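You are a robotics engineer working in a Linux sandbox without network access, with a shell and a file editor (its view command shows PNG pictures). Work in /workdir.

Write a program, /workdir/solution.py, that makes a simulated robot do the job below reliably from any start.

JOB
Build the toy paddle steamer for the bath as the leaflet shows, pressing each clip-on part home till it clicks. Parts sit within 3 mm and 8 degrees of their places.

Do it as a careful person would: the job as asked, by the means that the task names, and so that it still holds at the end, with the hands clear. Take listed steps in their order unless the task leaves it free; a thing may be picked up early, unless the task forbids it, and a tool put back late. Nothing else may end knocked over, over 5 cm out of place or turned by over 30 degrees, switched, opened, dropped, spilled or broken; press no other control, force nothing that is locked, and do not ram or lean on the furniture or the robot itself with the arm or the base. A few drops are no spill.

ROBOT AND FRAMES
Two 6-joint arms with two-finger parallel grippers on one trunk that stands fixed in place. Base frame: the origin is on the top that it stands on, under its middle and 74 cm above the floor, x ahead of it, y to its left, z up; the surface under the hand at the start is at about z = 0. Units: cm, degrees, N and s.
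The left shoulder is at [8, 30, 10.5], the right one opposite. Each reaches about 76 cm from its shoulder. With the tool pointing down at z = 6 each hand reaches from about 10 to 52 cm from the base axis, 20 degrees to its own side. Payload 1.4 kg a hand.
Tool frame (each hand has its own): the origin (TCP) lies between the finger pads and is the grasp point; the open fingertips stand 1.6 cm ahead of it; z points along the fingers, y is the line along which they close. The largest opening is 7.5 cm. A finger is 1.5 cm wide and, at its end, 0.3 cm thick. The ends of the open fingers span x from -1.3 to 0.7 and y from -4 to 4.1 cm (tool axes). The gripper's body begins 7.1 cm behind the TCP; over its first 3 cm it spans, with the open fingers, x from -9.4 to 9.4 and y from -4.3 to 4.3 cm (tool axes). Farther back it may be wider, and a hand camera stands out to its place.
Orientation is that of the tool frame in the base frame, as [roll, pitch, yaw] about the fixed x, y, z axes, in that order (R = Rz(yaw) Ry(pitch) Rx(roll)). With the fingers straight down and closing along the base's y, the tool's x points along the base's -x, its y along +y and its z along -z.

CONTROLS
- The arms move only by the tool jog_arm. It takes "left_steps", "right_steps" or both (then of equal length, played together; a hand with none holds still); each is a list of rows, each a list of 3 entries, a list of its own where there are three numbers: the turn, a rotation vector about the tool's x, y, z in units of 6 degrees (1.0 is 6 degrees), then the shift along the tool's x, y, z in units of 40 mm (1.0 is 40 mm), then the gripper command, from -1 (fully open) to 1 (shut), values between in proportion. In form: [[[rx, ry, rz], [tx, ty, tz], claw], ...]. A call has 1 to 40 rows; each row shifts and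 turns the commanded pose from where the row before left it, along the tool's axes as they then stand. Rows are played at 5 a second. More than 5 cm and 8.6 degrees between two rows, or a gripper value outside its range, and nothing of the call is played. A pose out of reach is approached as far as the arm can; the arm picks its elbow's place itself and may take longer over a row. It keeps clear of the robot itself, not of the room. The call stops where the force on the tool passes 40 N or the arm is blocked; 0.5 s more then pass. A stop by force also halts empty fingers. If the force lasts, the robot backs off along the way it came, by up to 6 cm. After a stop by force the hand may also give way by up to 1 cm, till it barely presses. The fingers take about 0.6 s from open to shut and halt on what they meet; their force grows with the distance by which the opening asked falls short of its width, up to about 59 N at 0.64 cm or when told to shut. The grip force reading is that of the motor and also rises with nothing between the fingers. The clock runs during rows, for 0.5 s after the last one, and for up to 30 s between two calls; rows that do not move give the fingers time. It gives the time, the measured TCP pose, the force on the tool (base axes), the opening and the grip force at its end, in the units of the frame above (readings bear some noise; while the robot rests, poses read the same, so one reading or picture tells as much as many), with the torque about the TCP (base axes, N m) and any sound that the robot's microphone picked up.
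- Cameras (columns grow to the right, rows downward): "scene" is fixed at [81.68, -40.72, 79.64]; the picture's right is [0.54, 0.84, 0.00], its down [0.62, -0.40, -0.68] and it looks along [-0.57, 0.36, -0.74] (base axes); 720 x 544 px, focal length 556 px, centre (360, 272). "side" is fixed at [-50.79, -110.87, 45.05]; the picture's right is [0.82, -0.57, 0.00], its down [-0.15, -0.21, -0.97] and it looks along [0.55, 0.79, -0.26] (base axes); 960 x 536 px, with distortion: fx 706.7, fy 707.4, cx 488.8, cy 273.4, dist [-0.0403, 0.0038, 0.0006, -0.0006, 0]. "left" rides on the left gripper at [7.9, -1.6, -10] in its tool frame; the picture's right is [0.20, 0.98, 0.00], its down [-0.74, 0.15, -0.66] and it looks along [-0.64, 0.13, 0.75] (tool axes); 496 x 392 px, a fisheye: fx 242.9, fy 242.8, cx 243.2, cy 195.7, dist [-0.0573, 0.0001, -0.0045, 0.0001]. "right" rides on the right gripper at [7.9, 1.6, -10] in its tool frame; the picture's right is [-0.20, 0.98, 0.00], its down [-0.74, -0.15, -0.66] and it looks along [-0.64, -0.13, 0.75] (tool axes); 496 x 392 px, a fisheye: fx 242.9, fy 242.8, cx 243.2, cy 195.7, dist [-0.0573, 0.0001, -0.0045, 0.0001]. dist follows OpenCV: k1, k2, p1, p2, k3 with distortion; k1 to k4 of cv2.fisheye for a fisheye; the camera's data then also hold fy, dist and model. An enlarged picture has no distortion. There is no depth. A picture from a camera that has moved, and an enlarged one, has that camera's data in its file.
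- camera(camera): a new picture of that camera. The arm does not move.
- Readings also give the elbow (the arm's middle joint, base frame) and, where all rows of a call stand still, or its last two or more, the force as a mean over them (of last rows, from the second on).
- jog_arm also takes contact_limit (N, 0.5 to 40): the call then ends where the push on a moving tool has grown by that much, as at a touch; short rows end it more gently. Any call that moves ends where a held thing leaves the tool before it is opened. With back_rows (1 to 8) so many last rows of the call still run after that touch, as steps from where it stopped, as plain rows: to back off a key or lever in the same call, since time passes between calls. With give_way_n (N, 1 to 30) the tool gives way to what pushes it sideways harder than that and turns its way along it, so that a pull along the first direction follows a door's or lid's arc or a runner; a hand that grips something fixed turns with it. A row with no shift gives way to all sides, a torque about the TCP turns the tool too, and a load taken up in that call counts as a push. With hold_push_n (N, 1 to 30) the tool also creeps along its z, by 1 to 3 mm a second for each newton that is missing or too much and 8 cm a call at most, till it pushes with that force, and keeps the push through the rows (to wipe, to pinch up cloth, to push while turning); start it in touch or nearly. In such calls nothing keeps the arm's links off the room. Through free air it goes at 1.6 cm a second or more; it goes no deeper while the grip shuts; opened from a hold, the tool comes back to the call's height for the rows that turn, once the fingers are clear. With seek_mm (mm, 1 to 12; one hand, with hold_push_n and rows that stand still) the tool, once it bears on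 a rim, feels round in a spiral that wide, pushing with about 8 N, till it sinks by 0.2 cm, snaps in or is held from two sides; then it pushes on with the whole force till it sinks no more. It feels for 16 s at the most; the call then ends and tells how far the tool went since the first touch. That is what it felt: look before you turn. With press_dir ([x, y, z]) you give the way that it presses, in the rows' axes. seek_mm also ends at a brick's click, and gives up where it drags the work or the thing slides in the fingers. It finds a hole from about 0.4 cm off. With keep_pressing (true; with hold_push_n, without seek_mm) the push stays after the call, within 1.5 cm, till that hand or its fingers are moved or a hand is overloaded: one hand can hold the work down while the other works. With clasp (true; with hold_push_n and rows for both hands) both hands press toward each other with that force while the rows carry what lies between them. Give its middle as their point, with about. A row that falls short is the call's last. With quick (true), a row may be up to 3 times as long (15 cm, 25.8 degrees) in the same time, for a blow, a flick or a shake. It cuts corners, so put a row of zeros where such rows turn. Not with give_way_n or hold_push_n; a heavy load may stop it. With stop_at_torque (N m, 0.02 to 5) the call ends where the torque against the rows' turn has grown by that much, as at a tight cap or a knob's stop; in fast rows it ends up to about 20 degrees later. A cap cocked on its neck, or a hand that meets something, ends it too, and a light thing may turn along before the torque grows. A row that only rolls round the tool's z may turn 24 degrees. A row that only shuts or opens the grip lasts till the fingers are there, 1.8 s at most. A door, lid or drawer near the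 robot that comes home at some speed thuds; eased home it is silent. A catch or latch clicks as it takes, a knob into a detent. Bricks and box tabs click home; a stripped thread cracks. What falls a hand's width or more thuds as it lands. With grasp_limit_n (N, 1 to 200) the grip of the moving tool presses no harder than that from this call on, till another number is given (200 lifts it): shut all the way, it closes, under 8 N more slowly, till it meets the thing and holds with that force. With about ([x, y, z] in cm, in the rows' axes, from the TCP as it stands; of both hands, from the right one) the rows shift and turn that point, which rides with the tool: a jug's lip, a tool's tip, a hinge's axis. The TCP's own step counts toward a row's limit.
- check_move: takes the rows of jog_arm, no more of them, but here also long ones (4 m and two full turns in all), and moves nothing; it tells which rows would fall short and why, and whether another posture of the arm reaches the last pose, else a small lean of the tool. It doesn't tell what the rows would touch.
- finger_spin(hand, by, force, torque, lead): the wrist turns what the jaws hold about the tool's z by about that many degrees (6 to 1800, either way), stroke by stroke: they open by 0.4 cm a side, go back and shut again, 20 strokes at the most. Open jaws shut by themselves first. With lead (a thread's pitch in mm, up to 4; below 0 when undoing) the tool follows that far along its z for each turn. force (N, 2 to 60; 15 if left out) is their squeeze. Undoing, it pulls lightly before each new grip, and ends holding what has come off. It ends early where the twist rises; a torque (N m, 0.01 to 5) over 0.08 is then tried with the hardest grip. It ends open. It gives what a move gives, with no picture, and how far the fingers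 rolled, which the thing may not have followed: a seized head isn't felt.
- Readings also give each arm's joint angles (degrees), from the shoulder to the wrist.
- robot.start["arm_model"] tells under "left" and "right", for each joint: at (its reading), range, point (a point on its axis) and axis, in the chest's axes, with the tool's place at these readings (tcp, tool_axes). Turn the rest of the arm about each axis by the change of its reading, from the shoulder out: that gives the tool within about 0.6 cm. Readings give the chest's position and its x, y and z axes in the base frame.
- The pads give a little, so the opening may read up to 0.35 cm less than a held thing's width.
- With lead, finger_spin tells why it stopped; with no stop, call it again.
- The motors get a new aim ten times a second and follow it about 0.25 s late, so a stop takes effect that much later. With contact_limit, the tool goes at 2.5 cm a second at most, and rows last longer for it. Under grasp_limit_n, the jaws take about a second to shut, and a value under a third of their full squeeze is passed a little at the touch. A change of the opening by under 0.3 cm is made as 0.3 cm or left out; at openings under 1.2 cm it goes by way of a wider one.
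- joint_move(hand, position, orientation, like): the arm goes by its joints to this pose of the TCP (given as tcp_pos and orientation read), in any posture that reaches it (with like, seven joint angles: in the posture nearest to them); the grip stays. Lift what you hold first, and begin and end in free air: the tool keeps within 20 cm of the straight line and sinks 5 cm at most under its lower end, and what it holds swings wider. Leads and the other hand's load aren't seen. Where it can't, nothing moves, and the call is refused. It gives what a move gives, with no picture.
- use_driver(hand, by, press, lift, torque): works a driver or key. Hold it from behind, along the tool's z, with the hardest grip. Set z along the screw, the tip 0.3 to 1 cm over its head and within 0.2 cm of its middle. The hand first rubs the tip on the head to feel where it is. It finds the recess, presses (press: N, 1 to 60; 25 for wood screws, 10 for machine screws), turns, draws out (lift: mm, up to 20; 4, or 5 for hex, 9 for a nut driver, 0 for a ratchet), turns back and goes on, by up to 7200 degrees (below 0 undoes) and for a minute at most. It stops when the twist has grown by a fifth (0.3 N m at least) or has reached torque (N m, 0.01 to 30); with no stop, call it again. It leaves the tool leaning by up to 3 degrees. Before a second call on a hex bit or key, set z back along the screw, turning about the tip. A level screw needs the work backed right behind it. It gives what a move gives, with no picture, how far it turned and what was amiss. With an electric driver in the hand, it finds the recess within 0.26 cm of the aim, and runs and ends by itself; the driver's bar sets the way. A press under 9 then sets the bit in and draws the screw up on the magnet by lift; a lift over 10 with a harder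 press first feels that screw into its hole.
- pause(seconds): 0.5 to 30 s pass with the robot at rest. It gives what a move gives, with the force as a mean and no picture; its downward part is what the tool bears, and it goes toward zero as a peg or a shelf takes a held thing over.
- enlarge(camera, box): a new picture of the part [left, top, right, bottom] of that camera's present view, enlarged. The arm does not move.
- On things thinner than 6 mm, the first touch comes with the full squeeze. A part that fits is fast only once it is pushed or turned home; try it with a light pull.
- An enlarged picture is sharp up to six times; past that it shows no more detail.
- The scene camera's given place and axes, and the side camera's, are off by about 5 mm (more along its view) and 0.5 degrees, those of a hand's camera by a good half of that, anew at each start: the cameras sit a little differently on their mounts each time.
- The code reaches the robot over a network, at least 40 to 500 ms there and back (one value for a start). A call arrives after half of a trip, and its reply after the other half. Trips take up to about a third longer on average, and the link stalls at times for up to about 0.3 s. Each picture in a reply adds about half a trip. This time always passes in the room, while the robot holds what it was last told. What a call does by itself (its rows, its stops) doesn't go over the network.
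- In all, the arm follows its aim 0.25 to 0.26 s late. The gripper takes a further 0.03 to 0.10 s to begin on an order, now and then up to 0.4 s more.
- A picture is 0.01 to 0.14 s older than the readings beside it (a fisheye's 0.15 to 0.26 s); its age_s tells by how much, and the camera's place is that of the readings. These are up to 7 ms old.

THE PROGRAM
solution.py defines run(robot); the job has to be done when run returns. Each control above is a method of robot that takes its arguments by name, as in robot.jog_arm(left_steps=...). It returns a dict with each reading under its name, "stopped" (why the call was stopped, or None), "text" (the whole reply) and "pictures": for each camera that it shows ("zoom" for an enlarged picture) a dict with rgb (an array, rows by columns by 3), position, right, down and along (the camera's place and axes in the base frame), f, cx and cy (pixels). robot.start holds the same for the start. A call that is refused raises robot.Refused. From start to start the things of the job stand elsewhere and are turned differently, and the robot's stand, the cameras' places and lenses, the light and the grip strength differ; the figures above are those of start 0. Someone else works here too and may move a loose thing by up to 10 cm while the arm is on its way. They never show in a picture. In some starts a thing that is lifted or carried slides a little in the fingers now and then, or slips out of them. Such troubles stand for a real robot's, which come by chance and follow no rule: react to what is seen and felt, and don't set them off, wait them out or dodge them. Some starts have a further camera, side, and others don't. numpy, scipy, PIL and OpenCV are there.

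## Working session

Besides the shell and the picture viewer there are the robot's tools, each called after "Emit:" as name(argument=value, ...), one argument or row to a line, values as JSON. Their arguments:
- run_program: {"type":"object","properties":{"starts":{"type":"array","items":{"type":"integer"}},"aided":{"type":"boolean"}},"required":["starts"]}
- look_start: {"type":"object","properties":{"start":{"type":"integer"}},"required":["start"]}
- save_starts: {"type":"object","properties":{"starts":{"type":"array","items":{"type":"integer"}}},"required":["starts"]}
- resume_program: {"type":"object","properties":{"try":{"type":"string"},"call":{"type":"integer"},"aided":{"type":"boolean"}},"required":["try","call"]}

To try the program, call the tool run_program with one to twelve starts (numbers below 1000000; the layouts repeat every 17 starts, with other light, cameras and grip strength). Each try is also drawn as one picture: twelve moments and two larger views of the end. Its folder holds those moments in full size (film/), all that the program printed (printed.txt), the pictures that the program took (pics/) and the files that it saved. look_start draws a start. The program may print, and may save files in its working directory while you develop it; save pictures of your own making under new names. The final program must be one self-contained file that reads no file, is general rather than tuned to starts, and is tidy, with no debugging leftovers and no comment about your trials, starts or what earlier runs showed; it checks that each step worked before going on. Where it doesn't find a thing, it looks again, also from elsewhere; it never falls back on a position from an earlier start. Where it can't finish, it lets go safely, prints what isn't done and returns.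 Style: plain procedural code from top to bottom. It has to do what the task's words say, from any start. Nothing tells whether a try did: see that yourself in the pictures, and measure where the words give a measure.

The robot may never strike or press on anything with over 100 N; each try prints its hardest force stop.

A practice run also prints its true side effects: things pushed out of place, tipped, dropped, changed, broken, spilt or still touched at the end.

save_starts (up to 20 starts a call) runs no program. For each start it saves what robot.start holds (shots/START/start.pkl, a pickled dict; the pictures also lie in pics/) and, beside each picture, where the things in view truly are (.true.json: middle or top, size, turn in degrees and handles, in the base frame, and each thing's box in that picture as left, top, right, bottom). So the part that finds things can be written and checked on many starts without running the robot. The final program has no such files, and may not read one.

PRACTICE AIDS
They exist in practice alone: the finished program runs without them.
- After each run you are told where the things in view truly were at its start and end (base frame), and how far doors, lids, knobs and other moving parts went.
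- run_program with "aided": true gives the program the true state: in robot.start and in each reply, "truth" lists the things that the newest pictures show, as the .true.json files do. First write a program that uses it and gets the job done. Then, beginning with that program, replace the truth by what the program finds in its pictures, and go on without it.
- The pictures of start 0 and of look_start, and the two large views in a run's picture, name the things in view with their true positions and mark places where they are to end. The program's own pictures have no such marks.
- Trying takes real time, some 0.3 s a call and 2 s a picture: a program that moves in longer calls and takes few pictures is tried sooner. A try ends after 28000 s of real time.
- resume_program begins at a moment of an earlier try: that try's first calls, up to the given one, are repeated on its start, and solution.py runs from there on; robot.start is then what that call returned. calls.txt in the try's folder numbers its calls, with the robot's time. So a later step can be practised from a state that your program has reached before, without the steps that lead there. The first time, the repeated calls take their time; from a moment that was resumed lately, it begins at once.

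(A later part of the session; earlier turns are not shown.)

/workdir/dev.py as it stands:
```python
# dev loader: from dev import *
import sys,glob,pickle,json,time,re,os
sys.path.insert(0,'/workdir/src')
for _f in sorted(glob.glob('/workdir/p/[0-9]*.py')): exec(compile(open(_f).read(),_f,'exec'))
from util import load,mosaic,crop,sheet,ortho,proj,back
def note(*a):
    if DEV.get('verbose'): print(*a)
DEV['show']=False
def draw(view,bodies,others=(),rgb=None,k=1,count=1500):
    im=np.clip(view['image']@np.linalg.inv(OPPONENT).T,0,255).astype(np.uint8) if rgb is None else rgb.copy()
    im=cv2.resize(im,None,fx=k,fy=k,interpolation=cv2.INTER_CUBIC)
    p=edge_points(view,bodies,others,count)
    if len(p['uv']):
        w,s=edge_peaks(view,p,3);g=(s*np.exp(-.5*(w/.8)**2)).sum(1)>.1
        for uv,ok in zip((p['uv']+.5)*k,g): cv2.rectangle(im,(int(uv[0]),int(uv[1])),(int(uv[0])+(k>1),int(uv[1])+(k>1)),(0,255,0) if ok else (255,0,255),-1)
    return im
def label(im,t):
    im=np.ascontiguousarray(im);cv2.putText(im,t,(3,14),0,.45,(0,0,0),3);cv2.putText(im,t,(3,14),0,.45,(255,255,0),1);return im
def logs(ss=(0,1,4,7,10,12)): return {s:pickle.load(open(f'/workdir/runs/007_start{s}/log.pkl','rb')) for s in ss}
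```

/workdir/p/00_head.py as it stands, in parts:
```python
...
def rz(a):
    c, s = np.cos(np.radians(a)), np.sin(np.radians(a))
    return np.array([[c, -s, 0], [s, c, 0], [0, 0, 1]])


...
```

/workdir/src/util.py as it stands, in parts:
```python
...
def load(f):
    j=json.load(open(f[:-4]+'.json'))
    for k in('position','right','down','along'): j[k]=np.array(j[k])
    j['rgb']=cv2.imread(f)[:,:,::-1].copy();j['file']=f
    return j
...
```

```bash
cd /workdir && cat > t13.py <<'EOF'
from dev import *
for s in (4,9):
  L=pickle.load(open(f'runs/014_start{s}/log.pkl','rb'))
  for bx in (-7,5):
    R=[l for l in L if l['bx']==bx]
    p=lambda k:np.array([l[k][:3,3] for l in R])*10
    seen,model,aimed,given,reading=p('seen'),p('model'),p('aimed'),p('given'),p('reading')
    print('start',s,'bx',bx,'q',R[0]['q'],'support',np.mean([l['support'] for l in R]))
    print('  std seen-model',(seen-model).std(0),' diff',np.diff(seen-model,axis=0).std(0),'seen-aimed',(seen-aimed).std(0),'model-aimed',(model-aimed).std(0),'given-reading',(given-reading).std(0))
    if s==4 and bx==5 or s==9 and bx==-7:
      q0=R[0]['aim'];e0=np.mean([l['qseen']-l['q'] for l in R],0)
      for l,a,b in list(zip(R,seen-model,seen-aimed))[:46]: print('   %-3s%5.2f'%(l['tag'],l['s']),'aim-q',l['aim']-l['q'],'seen-q',(l['qseen']-l['q']-e0),'mm',np.round(a-(seen-model).mean(0),1),np.array(l['joints'])[[0,1,3]]-np.array(R[0]['joints'])[[0,1,3]],(l['q']-R[0]['q'])[:3])
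EOF
python t13.py
```

```text
start 4 bx -7 q [-40.55  20.01   2.98  47.07  -0.84  -1.55] support 0.7275168731373793
  std seen-model [0.47 0.56 0.32]  diff [0.53 0.64 0.32] seen-aimed [1.2  1.3  1.32] model-aimed [1.1  0.97 1.08] given-reading [0.29 0.27 0.3 ]
start 4 bx 5 q [-50.74  42.55 -32.69  60.17  -0.87 -41.32] support 0.7308814127255159
  std seen-model [0.68 0.5  0.54]  diff [0.65 0.52 0.56] seen-aimed [1.3  1.35 2.26] model-aimed [1.09 1.07 1.78] given-reading [0.21 0.3  0.28]
   z   0.00 aim-q [-0.    0.41 -0.25 -0.35  0.41 -0.56] seen-q [-0.01 -0.04 -0.04  0.05 -0.06 -0.01] mm [-0.2 -0.1  0.5] [0. 0. 0.] [0. 0. 0.]
   z   0.00 aim-q [-0.    0.41 -0.27 -0.33  0.41 -0.56] seen-q [-0.01  0.   -0.11  0.11 -0.05 -0.03] mm [-0.2 -0.1  0.5] [0.  0.  0.1] [ 0.   -0.    0.03]
   j0  0.60 aim-q [ 0.06  0.01  0.39 -0.45  0.4  -0.52] seen-q [-0.11 -0.11  0.02 -0.06 -0.05  0.01] mm [-0.7 -0.9  0.9] [-0.5  0.3 -0.5] [ 0.53  0.4  -0.64]
   j0  0.15 aim-q [ 0.18 -0.04  0.27 -0.47  0.12 -0.36] seen-q [-0.16 -0.13  0.12 -0.07 -0.01 -0.04] mm [-1.2 -0.8  0.5] [-0.5  0.3 -0.3] [ 0.57  0.45 -0.51]
   j0  0.15 aim-q [ 0.16  0.05  0.35 -0.37  0.13 -0.38] seen-q [-0.18  0.03 -0.21  0.14 -0.03 -0.07] mm [-1.2 -1.2  0.7] [-0.7  0.4 -0.6] [ 0.74  0.36 -0.59]
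   j0 -0.15 aim-q [-0.05  0.06  0.3  -0.4   0.21 -0.41] seen-q [-0.09 -0.03 -0.04 -0.03  0.03 -0.05] mm [-0.4 -0.7  0.4] [-0.7  0.3 -0.5] [ 0.8   0.35 -0.54]
   j0 -0.15 aim-q [ 0.02  0.13 -0.04 -0.27  0.16 -0.28] seen-q [ 0.14  0.05 -0.16  0.11 -0.04  0.05] mm [0.9 0.6 0.3] [-0.5  0.3 -0.3] [ 0.58  0.28 -0.21]
   j0 -0.15 aim-q [-0.08  0.04  0.1  -0.38  0.21 -0.2 ] seen-q [ 0.18 -0.06  0.06 -0.07  0.02  0.06] mm [1.4 1.  0.3] [-0.5  0.3 -0.2] [ 0.52  0.37 -0.34]
   j0 -0.15 aim-q [-0.1  -0.13  0.37 -0.36  0.21 -0.2 ] seen-q [ 0.21  0.   -0.14  0.11  0.06 -0.12] mm [1.6 1.  0.7] [-0.4  0.5 -0.6] [ 0.4   0.54 -0.62]
   j0 -0.60 aim-q [-0.12 -0.13  0.47 -0.45  0.18 -0.13] seen-q [ 0.2  -0.02 -0.04  0.02  0.05 -0.02] mm [1.6 1.1 0.3] [ 0.2  0.5 -0.6] [-0.18  0.54 -0.72]
   j0  0.30 aim-q [-0.03 -0.17  0.49 -0.43  0.19 -0.14] seen-q [-0.02 -0.16  0.17 -0.12 -0.02  0.01] mm [-0.2 -0.1  0.5] [ 0.   0.5 -0.6] [ 0.03  0.58 -0.73]
   j1  0.60 aim-q [-0.03  0.26 -0.08 -0.25  0.21 -0.24] seen-q [-0.   -0.1   0.09 -0.06 -0.03 -0.04] mm [-0.1 -0.1  0.4] [ 0.   0.8 -0.1] [ 0.03  0.75 -0.17]
   j1  0.15 aim-q [-0.05  0.2   0.05 -0.31  0.21 -0.23] seen-q [-0.02 -0.15  0.16 -0.1  -0.04  0.  ] mm [-0.3 -0.1  0.5] [ 0.   0.9 -0.1] [ 0.05  0.95 -0.29]
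   j1  0.15 aim-q [-0.05  0.07  0.18 -0.29  0.2  -0.21] seen-q [-0.03 -0.12  0.13 -0.04 -0.03  0.01] mm [-0.4  0.   0.4] [ 0.   1.2 -0.3] [ 0.05  1.24 -0.42]
   j1 -0.15 aim-q [-0.05 -0.09  0.25 -0.37  0.2  -0.21] seen-q [-0.01 -0.17  0.27 -0.18 -0.07  0.05] mm [-0.4  0.   0.2] [ 0.   1.1 -0.3] [ 0.05  1.24 -0.5 ]
   j1 -0.15 aim-q [-0.04 -0.22  0.5  -0.34  0.18 -0.15] seen-q [ 0.   -0.17  0.28 -0.19 -0.08  0.1 ] mm [-0.3  0.1  0.1] [ 0.   1.1 -0.6] [ 0.04  1.23 -0.74]
   j1 -0.15 aim-q [-0.12 -0.31  0.75 -0.31  0.27 -0.18] seen-q [-0.08 -0.08  0.11 -0.11  0.01  0.03] mm [-0.4 -0.5  0.2] [-0.1  1.1 -0.9] [ 0.12  1.17 -1.  ]
   j1 -0.15 aim-q [-0.09 -0.45  0.74 -0.32  0.29 -0.24] seen-q [-0.09  0.02 -0.03 -0.01  0.13 -0.15] mm [-0.2 -0.4 -0.1] [ 0.   1.1 -0.9] [ 0.09  1.16 -0.99]
   j1 -0.60 aim-q [-0.08 -0.8   0.67 -0.21  0.28 -0.18] seen-q [-0.04  0.07 -0.01  0.01  0.04  0.01] mm [-0.2 -0.1 -0.6] [ 0.   0.9 -0.9] [ 0.07  0.91 -0.91]
   j1  0.30 aim-q [-0.13 -0.29 -0.01 -0.23  0.22 -0.26] seen-q [-0.1   0.09 -0.01  0.08  0.01 -0.08] mm [-0.9 -0.3 -0.8] [-0.1  0.7 -0.1] [ 0.13  0.7  -0.24]
   j2  0.60 aim-q [-0.11 -0.33  0.5  -0.24  0.2  -0.21] seen-q [-0.07  0.01  0.03 -0.01 -0.01 -0.03] mm [-0.6 -0.3 -0.2] [-0.1  0.7 -0.1] [ 0.1   0.74 -0.14]
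   j2  0.15 aim-q [-0.09 -0.29 -0.01 -0.25  0.26 -0.18] seen-q [-0.05  0.07  0.04 -0.    0.05  0.07] mm [-0.4  0.1 -0.8] [0.  0.6 0.7] [0.08 0.7  0.51]
   j2  0.15 aim-q [-0.07 -0.34  0.25 -0.31  0.25 -0.17] seen-q [-0.04  0.04  0.01  0.01  0.06  0.04] mm [-0.3  0.  -0.4] [0.  0.7 0.6] [0.07 0.75 0.4 ]
   j2 -0.15 aim-q [-0.05 -0.32  0.36 -0.24  0.2  -0.21] seen-q [ 0.01 -0.01  0.1  -0.03 -0.05  0.05] mm [-0.3  0.2 -0.4] [0.  0.7 0.3] [0.05 0.73 0.14]
   j2 -0.15 aim-q [-0.06 -0.34  0.61 -0.27  0.26 -0.17] seen-q [-0.03 -0.   -0.03 -0.    0.08  0.01] mm [ 0.1 -0.1  0.1] [ 0.   0.7 -0.2] [ 0.06  0.75 -0.25]
   j2 -0.15 aim-q [-0.13 -0.36  0.71 -0.29  0.2  -0.18] seen-q [-0.1  -0.01 -0.07 -0.    0.01 -0.04] mm [-0.5 -0.7  0.5] [-0.1  0.7 -0.4] [ 0.12  0.77 -0.5 ]
   j2 -0.15 aim-q [-0.1  -0.4   0.8  -0.29  0.27 -0.18] seen-q [-0.07 -0.04  0.01 -0.01  0.1  -0.02] mm [-0.2 -0.2  0.2] [ 0.   0.8 -0.7] [ 0.09  0.81 -0.75]
   j2 -0.60 aim-q [-0.06 -0.28  0.15 -0.28  0.19 -0.16] seen-q [-0.02  0.05  0.   -0.02 -0.01 -0.03] mm [-0.1 -0.2 -0.4] [ 0.   0.7 -0.6] [ 0.05  0.69 -0.69]
   j2  0.30 aim-q [-0.07 -0.27  0.36 -0.21  0.2  -0.18] seen-q [-0.01  0.01  0.23 -0.04 -0.04  0.04] mm [-0.7  0.5 -1.3] [ 0.   0.7 -0.6] [ 0.07  0.68 -0.61]
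   j3  0.60 aim-q [-0.   -0.26  0.19  0.68  0.14 -0.23] seen-q [ 0.05  0.06 -0.12  0.   -0.07 -0.06] mm [ 0.4 -0.2  0.2] [ 0.   0.6 -0.4] [-0.    0.67 -0.43]
   j3  0.15 aim-q [-0.09 -0.2  -0.17  0.79  0.2  -0.22] seen-q [-0.03  0.1  -0.04 -0.03 -0.03  0.02] mm [-0.1 -0.4 -0.6] [0.  0.6 0. ] [ 0.08  0.61 -0.08]
   j3  0.15 aim-q [-0.14 -0.37  0.15  0.52  0.19 -0.2 ] seen-q [-0.1  -0.03  0.18 -0.13  0.01 -0.05] mm [-0.8 -0.5 -0.6] [-0.1  0.6  0. ] [ 0.13  0.78 -0.39]
   j3 -0.15 aim-q [-0.11 -0.35  0.18  0.23  0.25 -0.18] seen-q [-0.06 -0.07  0.22 -0.14  0.06  0.06] mm [-0.4  0.  -0.5] [-0.1  0.6 -0.2] [ 0.11  0.76 -0.43]
   j3 -0.15 aim-q [-0.08 -0.23  0.62 -0.14  0.21 -0.24] seen-q [-0.03  0.06 -0.13  0.05  0.03 -0.06] mm [-0.  -0.4  0.1] [ 0.   0.7 -0.9] [ 0.07  0.64 -0.87]
   j3 -0.15 aim-q [-0.12 -0.33  0.5  -0.56  0.27 -0.21] seen-q [-0.07 -0.04  0.11 -0.09  0.09 -0.02] mm [-0.3 -0.2 -0.2] [-0.1  0.7 -0.5] [ 0.12  0.74 -0.74]
   j3 -0.15 aim-q [-0.07 -0.26  0.55 -0.77  0.2  -0.21] seen-q [-0.02  0.05 -0.06  0.04  0.01 -0.06] mm [-0.1 -0.2 -0.2] [ 0.   0.7 -0.7] [ 0.07  0.67 -0.79]
   j3 -0.60 aim-q [-0.06 -0.36  0.58 -1.21  0.17 -0.12] seen-q [-0.01 -0.05  0.12  0.02  0.    0.05] mm [-0.4  0.3 -0.2] [ 0.   0.7 -0.6] [ 0.06  0.77 -0.82]
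   j3  0.30 aim-q [-0.14 -0.3   0.29 -0.24  0.21 -0.22] seen-q [-0.08 -0.01  0.32 -0.08  0.   -0.03] mm [-1.2  0.2 -1.5] [-0.1  0.6 -0.3] [ 0.14  0.71 -0.54]
   c   0.00 aim-q [-0.13 -0.08  0.62 -0.07  0.25 -0.29] seen-q [ 0.06 -0.12  0.11 -0.06 -0.01 -0.04] mm [0.4 0.3 0.5] [ 0.1  0.8 -1.3] [-0.    0.87 -1.47]
   c   0.00 aim-q [-0.02 -0.18  0.43 -0.34  0.17 -0.1 ] seen-q [ 0.01  0.12 -0.2   0.07  0.    0.  ] mm [ 0.4 -0.3 -0. ] [ 0.   0.7 -0.6] [ 0.03  0.67 -0.61]
   c   0.00 aim-q [-0.02 -0.38  0.47 -0.18  0.13 -0.  ] seen-q [-0.13  0.03 -0.02 -0.   -0.02 -0.01] mm [-0.9 -0.8 -0.2] [-0.2  0.7 -0.6] [ 0.19  0.74 -0.71]
   c   0.00 aim-q [-0.11 -0.68  0.76 -0.73  0.19 -0.18] seen-q [ 0.02  0.03  0.13 -0.11 -0.09  0.1 ] mm [-0.1  0.1 -0.8] [0.  0.6 0.1] [ 0.07  0.64 -0.04]
   c   0.00 aim-q [-0.12  0.07  0.2   0.33  0.21 -0.21] seen-q [-0.06 -0.05  0.02 -0.06  0.08 -0.12] mm [-0.1 -0.4  0.3] [-0.1  1.  -1.9] [ 0.1   1.11 -2.07]
   c   0.00 aim-q [-0.1  -0.17  0.92 -0.42  0.25 -0.33] seen-q [ 0.15 -0.1   0.09 -0.06 -0.03 -0.02] mm [0.9 0.7 0.4] [ 0.1  1.1 -1.8] [-0.07  1.1  -1.93]
   c   0.00 aim-q [-0.14 -0.58  0.86 -1.    0.26 -0.19] seen-q [-0.1   0.1  -0.11  0.02  0.07 -0.04] mm [-0.3 -0.6 -0.3] [-0.1  1.  -0.7] [ 0.17  0.97 -0.71]
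   c   0.00 aim-q [-0.11 -0.67  0.59 -0.92  0.3  -0.3 ] seen-q [ 0.09  0.23 -0.2   0.11  0.07  0.02] mm [ 0.9  0.5 -1. ] [ 0.1  0.8 -0.1] [-0.03  0.75 -0.08]
start 9 bx -7 q [-41.34  21.17   2.06  47.58   0.44  -1.55] support 0.7454308440702391
  std seen-model [0.44 0.41 0.29]  diff [0.58 0.56 0.27] seen-aimed [1.12 1.18 1.2 ] model-aimed [0.95 1.06 0.99] given-reading [0.26 0.23 0.21]
   z   0.00 aim-q [-0.16  0.08  0.21 -0.42 -0.42  0.49] seen-q [ 0.06 -0.03 -0.05  0.07  0.12 -0.06] mm [0.5 0.5 0.4] [0. 0. 0.] [0. 0. 0.]
   z   0.00 aim-q [-0.16  0.07  0.19 -0.4  -0.42  0.49] seen-q [ 0.04 -0.03 -0.05  0.09  0.14 -0.1 ] mm [0.4 0.5 0.4] [0. 0. 0.] [0.   0.   0.02]
   j0  0.60 aim-q [ 0.09  0.13  0.09 -0.36 -0.37  0.35] seen-q [-0.07  0.03 -0.09  0.05  0.04  0.09] mm [-0.1 -0.4  0.2] [-0.3  0.   0. ] [ 0.35 -0.05  0.12]
   j0  0.15 aim-q [ 0.11 -0.    0.24 -0.48 -0.35  0.32] seen-q [-0.16 -0.05 -0.01 -0.01  0.08  0.02] mm [-0.6 -0.7  0.4] [-0.4  0.   0. ] [ 0.48  0.08 -0.03]
   j0  0.15 aim-q [ 0.06 -0.03  0.31 -0.51 -0.32  0.23] seen-q [-0.22 -0.1   0.1  -0.09  0.09 -0.02] mm [-0.9 -0.9  0.2] [-0.6  0.   0. ] [ 0.68  0.11 -0.1 ]
   j0 -0.15 aim-q [ 0.   -0.05  0.28 -0.47 -0.32  0.22] seen-q [-0.12 -0.06  0.04 -0.04  0.11 -0.05] mm [-0.4 -0.4  0.2] [-0.5  0.1 -0.1] [ 0.59  0.12 -0.07]
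   j0 -0.15 aim-q [ 0.01 -0.    0.29 -0.43 -0.34  0.28] seen-q [ 0.05 -0.02  0.03 -0.02  0.05  0.04] mm [ 0.3  0.4 -0. ] [-0.4  0.1 -0.1] [ 0.43  0.08 -0.08]
   j0 -0.15 aim-q [-0.12  0.    0.16 -0.4  -0.25  0.3 ] seen-q [ 0.06  0.01 -0.04  0.03  0.07  0.03] mm [0.5 0.4 0.1] [-0.4  0.1  0. ] [0.4  0.07 0.05]
   j0 -0.15 aim-q [-0.18 -0.02  0.19 -0.41 -0.24  0.28] seen-q [ 0.15 -0.02  0.02 -0.    0.06  0.04] mm [0.8 1.  0. ] [-0.3  0.1  0. ] [0.32 0.09 0.02]
   j0 -0.60 aim-q [-0.11 -0.03  0.23 -0.44 -0.23  0.26] seen-q [ 0.14 -0.04  0.05 -0.05  0.04 -0.  ] mm [0.7 0.8 0.1] [ 0.4  0.1 -0.1] [-0.35  0.1  -0.02]
   j0  0.30 aim-q [ 0.04 -0.03  0.29 -0.39 -0.25  0.3 ] seen-q [-0.04 -0.03 -0.02  0.01  0.03  0.02] mm [-0.1 -0.2  0.3] [ 0.2  0.1 -0.2] [-0.2   0.11 -0.08]
   j1  0.60 aim-q [-0.03  0.14  0.09 -0.37 -0.21  0.24] seen-q [-0.09 -0.09  0.05 -0.03  0.03  0.03] mm [-0.4 -0.3  0.4] [0.2 0.5 0. ] [-0.13  0.53  0.12]
   j1  0.15 aim-q [ 0.04  0.24  0.09 -0.41 -0.23  0.31] seen-q [-0.03 -0.1   0.03 -0.03  0.03  0.06] mm [ 0.  -0.1  0.5] [0.2 0.5 0.1] [-0.2   0.59  0.12]
   j1  0.15 aim-q [ 0.04  0.47 -0.21 -0.29 -0.2   0.21] seen-q [ 0.   -0.05  0.09 -0.14  0.    0.04] mm [ 0.2 -0.1 -0. ] [0.2 0.5 0.4] [-0.2   0.51  0.42]
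   j1 -0.15 aim-q [-0.05  0.29 -0.19 -0.18 -0.21  0.23] seen-q [-0.11 -0.04  0.05  0.01  0.06 -0.04] mm [-0.6 -0.3 -0. ] [0.2 0.5 0.3] [-0.11  0.54  0.4 ]
   j1 -0.15 aim-q [ 0.02  0.08  0.06 -0.28 -0.23  0.29] seen-q [-0.03 -0.08  0.11 -0.09  0.03  0.05] mm [-0.2  0.   0.1] [0.2 0.5 0.1] [-0.18  0.59  0.15]
   j1 -0.15 aim-q [ 0.05 -0.04  0.1  -0.24 -0.21  0.23] seen-q [-0.   -0.05  0.07 -0.08  0.05 -0.04] mm [0.1 0.1 0. ] [0.2 0.5 0.1] [-0.22  0.56  0.11]
   j1 -0.15 aim-q [-0.03 -0.16  0.31 -0.19 -0.22  0.24] seen-q [-0.07 -0.   -0.03  0.03 -0.    0.02] mm [-0.4 -0.4  0.1] [ 0.2  0.6 -0.2] [-0.13  0.53 -0.1 ]
   j1 -0.60 aim-q [-0.03 -0.47  0.35 -0.22 -0.23  0.24] seen-q [-0.08  0.09 -0.04  0.05  0.04 -0.07] mm [-0.4 -0.4 -0.4] [ 0.2  0.2 -0.2] [-0.14  0.24 -0.14]
   j1  0.30 aim-q [ 0.02 -0.1   0.05 -0.28 -0.21  0.19] seen-q [-0.02  0.02  0.12 -0.12  0.03 -0.01] mm [-0.1  0.  -0.7] [0.2 0.1 0.2] [-0.18  0.18  0.16]
   j2  0.60 aim-q [ 0.11 -0.02 -0.22 -0.2  -0.32  0.28] seen-q [ 0.06  0.08  0.02 -0.01 -0.06  0.08] mm [ 0.1  0.3 -0.6] [0.3 0.1 1. ] [-0.27  0.1   1.03]
   j2  0.15 aim-q [ 0.09 -0.1   0.22 -0.21 -0.32  0.27] seen-q [ 0.07 -0.02  0.11 -0.13 -0.11  0.09] mm [ 0.2  0.2 -0.3] [0.3 0.2 0.7] [-0.25  0.18  0.74]
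   j2  0.15 aim-q [ 0.12 -0.08  0.35 -0.2  -0.33  0.3 ] seen-q [ 0.08  0.02  0.03 -0.07 -0.08  0.05] mm [ 0.4  0.2 -0.2] [0.3 0.1 0.8] [-0.28  0.16  0.76]
   j2 -0.15 aim-q [ 0.12 -0.06  0.12 -0.15 -0.33  0.29] seen-q [ 0.1   0.03 -0.01 -0.01 -0.11  0.08] mm [ 0.3  0.2 -0.2] [0.3 0.2 0.8] [-0.28  0.14  0.84]
   j2 -0.15 aim-q [ 0.08 -0.08  0.2  -0.16 -0.32  0.25] seen-q [ 0.06 -0.02  0.08 -0.07 -0.13  0.09] mm [ 0.   0.2 -0.2] [0.3 0.1 0.6] [-0.24  0.15  0.61]
   j2 -0.15 aim-q [ 0.09 -0.06  0.02 -0.15 -0.32  0.26] seen-q [ 0.07  0.01  0.04 -0.05 -0.12  0.07] mm [ 0.1  0.1 -0.3] [0.3 0.1 0.6] [-0.25  0.14  0.64]
   j2 -0.15 aim-q [ 0.04 -0.08  0.16 -0.11 -0.22  0.22] seen-q [ 0.01  0.   -0.01  0.03  0.    0.02] mm [0.  0.1 0. ] [0.3 0.2 0.3] [-0.21  0.16  0.35]
   j2 -0.60 aim-q [ 0.1  -0.07 -0.21 -0.16 -0.34  0.27] seen-q [ 0.03  0.02  0.04 -0.01 -0.04 -0.01] mm [-0.1  0.2 -0.4] [0.3 0.1 0.1] [-0.26  0.15  0.12]
   j2  0.30 aim-q [ 0.13 -0.05  0.09 -0.17 -0.35  0.29] seen-q [ 0.08  0.03  0.03 -0.02 -0.1   0.05] mm [ 0.2  0.3 -0.3] [0.3 0.1 0.1] [-0.29  0.13  0.12]
   j3  0.60 aim-q [-0.02 -0.   -0.13  0.59 -0.22  0.26] seen-q [-0.06  0.07 -0.07  0.05  0.03 -0.  ] mm [-0.2 -0.3 -0.2] [0.2 0.1 0.2] [-0.14  0.08  0.34]
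   j3  0.15 aim-q [-0.01  0.01 -0.11  0.67 -0.19  0.17] seen-q [-0.06  0.07 -0.01 -0.09  0.08 -0.1 ] mm [ 0.1 -0.4 -0.3] [0.2 0.1 0.3] [-0.15  0.07  0.32]
   j3  0.15 aim-q [ 0.05  0.02 -0.27  0.62 -0.19  0.23] seen-q [ 0.    0.07 -0.15  0.18  0.07 -0.01] mm [0.1 0.2 0.2] [0.3 0.1 0.3] [-0.21  0.05  0.48]
   j3 -0.15 aim-q [ 0.   -0.11  0.09 -0.21 -0.27  0.19] seen-q [-0.01 -0.11  0.12 -0.07 -0.08  0.07] mm [-0.3 -0.   0.2] [0.2 0.1 0.1] [-0.16  0.19  0.12]
   j3 -0.15 aim-q [-0.   -0.02 -0.06 -0.46 -0.27  0.18] seen-q [-0.04  0.02  0.02  0.04 -0.02 -0.02] mm [-0.4 -0.  -0.2] [0.2 0.  0.3] [-0.16  0.1   0.27]
   j3 -0.15 aim-q [-0.05 -0.1   0.06 -0.79 -0.29  0.23] seen-q [-0.08 -0.07  0.08  0.01 -0.04  0.02] mm [-0.7 -0.2  0.1] [0.2 0.1 0.2] [-0.11  0.18  0.15]
   j3 -0.15 aim-q [-0.08  0.06 -0.29 -0.5  -0.19  0.2 ] seen-q [-0.09  0.08 -0.05  0.    0.04  0.02] mm [-0.2 -0.5 -0.3] [0.1 0.1 0.4] [-0.08  0.01  0.5 ]
   j3 -0.60 aim-q [-0.19 -0.01  0.01 -0.93 -0.1   0.18] seen-q [-0.15  0.03 -0.07  0.12  0.1  -0.06] mm [-0.7 -0.5  0.1] [0.1 0.1 0.1] [0.03 0.08 0.2 ]
   j3  0.30 aim-q [ 0.   -0.1   0.08 -0.21 -0.24  0.27] seen-q [ 0.07 -0.07  0.1  -0.06 -0.08  0.08] mm [0.1 0.3 0. ] [0.2 0.1 0.2] [-0.16  0.18  0.13]
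   c   0.00 aim-q [ 0.05 -0.11 -0.08  0.07 -0.3   0.35] seen-q [-0.09  0.01 -0.07  0.11 -0.05  0.02] mm [-0.6 -0.5  0.2] [0.  0.1 0.2] [-0.01  0.09  0.29]
   c   0.00 aim-q [-0.04 -0.38  0.34 -0.17 -0.23  0.17] seen-q [ 0.05  0.07  0.05 -0.05 -0.06  0.06] mm [ 0.1  0.3 -0.6] [ 0.2 -0.1  0.4] [-0.15 -0.05  0.4 ]
   c   0.00 aim-q [-0.02 -0.13 -0.   -0.08 -0.23  0.19] seen-q [ 0.03  0.04  0.07 -0.06 -0.06  0.05] mm [-0.   0.1 -0.6] [ 0.1 -0.1  0.4] [-0.11 -0.04  0.41]
   c   0.00 aim-q [-0.05  0.05  0.1   0.03 -0.27  0.25] seen-q [-0.08 -0.04  0.02 -0.01 -0.01 -0.05] mm [-0.5 -0.5  0.2] [ 0.1  0.  -0.2] [-0.04  0.09 -0.19]
   c   0.00 aim-q [-0.09  0.02  0.3  -0.24 -0.18  0.02] seen-q [ 0.07  0.07 -0.16  0.12  0.   -0.09] mm [0.5 0.1 0.3] [0.2 0.  0. ] [-0.19 -0.02  0.15]
   c   0.00 aim-q [-0.05  0.15  0.05 -0.22 -0.27  0.25] seen-q [-0.13 -0.03 -0.01  0.01  0.02 -0.1 ] mm [-0.6 -0.7  0.3] [0.1 0.  0. ] [ 0.    0.11 -0.02]
   c   0.00 aim-q [-0.03 -0.04  0.26 -0.14 -0.2   0.08] seen-q [ 0.16  0.05 -0.03  0.02 -0.02  0.02] mm [ 0.8  0.8 -0.2] [0.3 0.  0. ] [-0.27  0.03  0.04]
   c   0.00 aim-q [ 0.01 -0.26  0.24  0.11 -0.29  0.3 ] seen-q [-0.14  0.1  -0.12  0.08  0.02 -0.08] mm [-0.6 -0.9 -0.1] [ 0.  -0.1  0.1] [ 0.01 -0.04  0.13]
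start 9 bx 5 q [-51.11  45.16 -36.11  62.03   0.11 -40.22] support 0.7471747655966976
  std seen-model [0.63 0.36 0.43]  diff [0.52 0.39 0.55] seen-aimed [1.13 1.18 2.3 ] model-aimed [0.87 1.04 1.97] given-reading [0.28 0.32 0.39]
```

```bash
cd /workdir
cat > pics.py <<'EOF'
# pics.py RUN n1 n2 ... [-c cols] [-s size]: sheet of debug pictures -> v/s.jpg
import sys,glob,cv2,numpy as np
a=sys.argv[1:];cols=4;size=400
if '-c' in a: i=a.index('-c');cols=int(a[i+1]);del a[i:i+2]
if '-s' in a: i=a.index('-s');size=int(a[i+1]);del a[i:i+2]
ims=[];run=None
for x in a:
    if '_' in x: run=glob.glob('/workdir/runs/*'+x)[-1];continue
    for n in (range(int(x.split('-')[0]),int(x.split('-')[1])+1) if '-' in x else [int(x)]):
        for f in glob.glob(run+'/d/%03d_*.jpg'%n):
            im=cv2.resize(cv2.imread(f),(size,size),interpolation=cv2.INTER_AREA);t=f.split('/')[-1][:-4]
            cv2.putText(im,t,(3,14),0,.45,(0,0,0),3);cv2.putText(im,t,(3,14),0,.45,(0,255,255),1);ims.append(im)
while len(ims)%cols and len(ims)>cols: ims.append(0*ims[0])
cv2.imwrite('/workdir/v/s.jpg',np.vstack([np.hstack(ims[i:i+cols]) for i in range(0,len(ims),cols)]),[1,88])
EOF
sed -n '/STEP/,$p' runs/013_start4/log.txt | grep "   pic" | head -16 | tr '\n' ';'; ls runs/013_start4/d | grep -n motor | tr '\n' ' '
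```

```text
  95.2 c  22    pic 55 locate;  95.2 c  22    pic 56 refit_motor;  97.0 c  22    pic 57 refit_motor; 106.9 c  22    pic 58 refit_motor; 110.8 c  22    pic 59 locate; 110.8 c  22    pic 60 refit_motor; 116.8 c  22    pic 61 locate; 116.8 c  23    pic 62 refit_motor; 120.1 c  23    pic 63 locate; 120.1 c  23    pic 64 refit_motor; 136.8 c  23    pic 65 locate; 136.8 c  23    pic 66 refit_motor; 142.2 c  23    pic 67 locate; 142.2 c  24    pic 68 refit_motor; 149.1 c  26    pic 69 locate; 149.1 c  27    pic 70 refit_shaft;15:015_motor_0.71.jpg 56:056_refit_motor.jpg 57:057_refit_motor.jpg 58:058_refit_motor.jpg 60:060_refit_motor.jpg 62:062_refit_motor.jpg 64:064_refit_motor.jpg 66:066_refit_motor.jpg 68:068_refit_motor.jpg 
```

```bash
cd /workdir && python pics.py 013_start4 57 58 62-68 -c 3 -s 496
```

```text
(no output)
```

View /workdir/v/s.jpg

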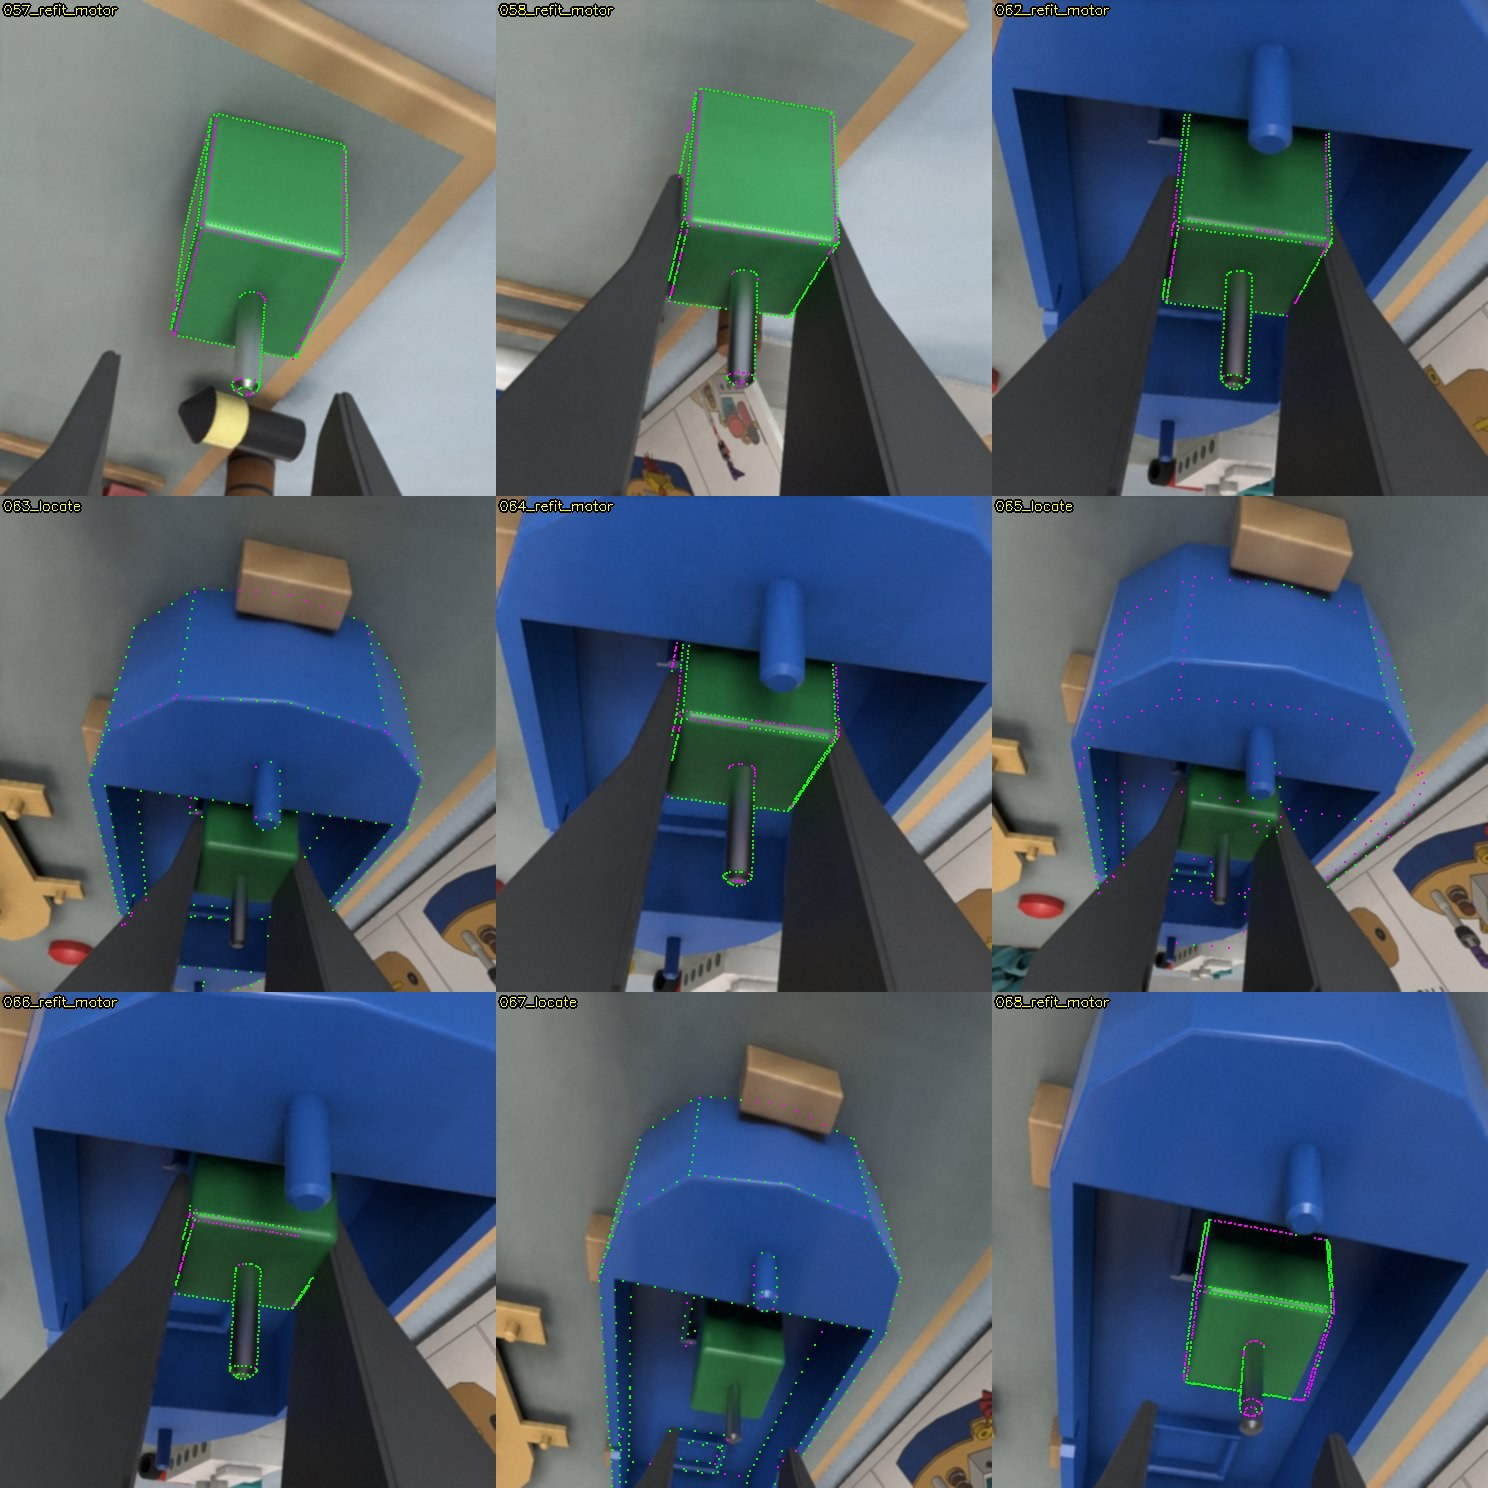

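```bash
cd /workdir
cat > t13.py <<'EOF'
from dev import *
for s in (4,9):
  L=pickle.load(open(f'runs/014_start{s}/log.pkl','rb'))
  for bx in (-7,5):
    R=[l for l in L if l['bx']==bx][-9:]
    p=lambda k:np.array([l[k][:3,3] for l in R])*10
    az=np.radians(R[0]['q'][0]);M=rz(-np.degrees(az))
    print(s,bx)
    for k in ('seen','model'):
        d=(p(k)-p('aimed'))@M.T;print('  ',k,'rad',np.round(d[:,0]-d[0,0],1),'tan',np.round(d[:,1]-d[0,1],1),'z',np.round(d[:,2]-d[0,2],1))
    print('   Fz',[l['force'][2] for l in R]);print('   lag',R[-1]['aim']-R[-1]['q'],R[-2]['aim']-R[-2]['q'],'dq',R[-1]['aim']-R[-2]['aim'])
EOF
python t13.py
```

```text
4 -7
   seen rad [ 0.  -1.4 -2.6 -2.1 -2.9 -2.4 -1.9 -2.9 -1.8] tan [ 0.  -0.1 -0.1 -0.1 -0.1 -0.1 -0.2 -0.2 -0.2] z [0.  0.7 0.5 1.6 1.2 2.1 2.7 2.1 2.6]
   model rad [ 0.  -1.4 -2.5 -2.1 -2.9 -2.2 -2.  -2.6 -1.8] tan [ 0.   0.5  0.4 -0.1 -0.1 -0.1  0.3  0.2 -0.1] z [0.  0.4 0.  1.3 0.7 1.5 1.9 1.7 1.9]
   Fz [np.float64(0.3), np.float64(1.1), np.float64(0.5), np.float64(1.6), np.float64(1.4), np.float64(1.9), np.float64(3.0), np.float64(1.3), np.float64(2.8)]
   lag [-0.02  0.27  0.13 -0.48  0.03  0.03] [-0.07  0.34 -0.   -0.52  0.02  0.09] dq [-0.    0.1   0.33 -0.43  0.   -0.  ]
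4 5
   seen rad [ 0.  -1.  -1.1 -1.9 -1.4 -1.3 -0.8 -2.3 -1.9] tan [ 0.   0.1  0.  -0.1 -0.1 -0.1 -0.2 -0.2 -0.2] z [ 0.   0.1  0.1 -1.5 -0.8 -1.1  0.  -3.1 -2.8]
   model rad [ 0.  -1.  -1.  -1.8 -1.4 -1.5 -1.1 -2.3 -2.1] tan [ 0.   0.2  0.1 -0.1  0.1  0.3 -0.4  0.2  0.2] z [ 0.   0.4  0.3 -1.2 -0.4 -1.   0.1 -2.6 -2.1]
   Fz [np.float64(2.1), np.float64(1.4), np.float64(-0.2), np.float64(1.2), np.float64(1.4), np.float64(1.2), np.float64(1.8), np.float64(1.3), np.float64(1.3)]
   lag [-0.15 -0.21  0.65 -1.08  0.23 -0.3 ] [-0.17 -0.23  0.57 -1.06  0.3  -0.29] dq [-0.    0.    0.45 -0.45  0.   -0.  ]
9 -7
   seen rad [ 0.  -1.1 -2.8 -2.4 -2.4 -2.5 -2.  -2.  -2.2] tan [0.  0.1 0.2 0.1 0.1 0.2 0.2 0.  0.1] z [0.  0.9 0.1 1.  1.5 1.4 3.2 3.  2.2]
   model rad [ 0.  -1.  -2.6 -2.2 -2.4 -2.7 -1.9 -1.9 -2.2] tan [ 0.   0.4  0.5  0.1  0.4 -0.1  0.4 -0.1 -0. ] z [0.  1.2 0.4 1.  1.4 1.5 2.9 2.7 1.9]
   Fz [np.float64(1.3), np.float64(1.0), np.float64(1.0), np.float64(1.3), np.float64(1.2), np.float64(1.6), np.float64(2.2), np.float64(2.6), np.float64(1.1)]
   lag [-0.01  0.19  0.2  -0.8  -0.13 -0.1 ] [-0.    0.17  0.42 -0.99 -0.14 -0.1 ] dq [-0.    0.1   0.33 -0.43  0.   -0.  ]
9 5
   seen rad [ 0.  -0.9 -2.2 -2.5 -2.2 -2.5 -1.8 -1.9 -1.4] tan [ 0.  -0.   0.1  0.  -0.  -0.  -0.1 -0.2 -0.2] z [ 0.   0.1 -0.7 -1.  -0.9 -1.7 -0.7 -0.7  0.6]
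   model rad [ 0.  -0.6 -1.9 -1.8 -1.9 -2.1 -1.3 -1.7 -1.2] tan [ 0.  -0.1 -0.1  0.2  0.4  0.1 -0.  -0.2 -0.2] z [ 0.  -0.4 -1.  -0.5 -1.3 -2.  -1.  -0.9  0. ]
   Fz [np.float64(-1.2), np.float64(1.8), np.float64(2.7), np.float64(1.4), np.float64(1.5), np.float64(0.9), np.float64(1.8), np.float64(1.9), np.float64(1.7)]
   lag [-0.05  0.13  0.42 -0.81 -0.01 -0.16] [-0.04  0.11  0.27 -0.78 -0.02 -0.13] dq [-0.   -0.01  0.48 -0.46  0.   -0.  ]
```

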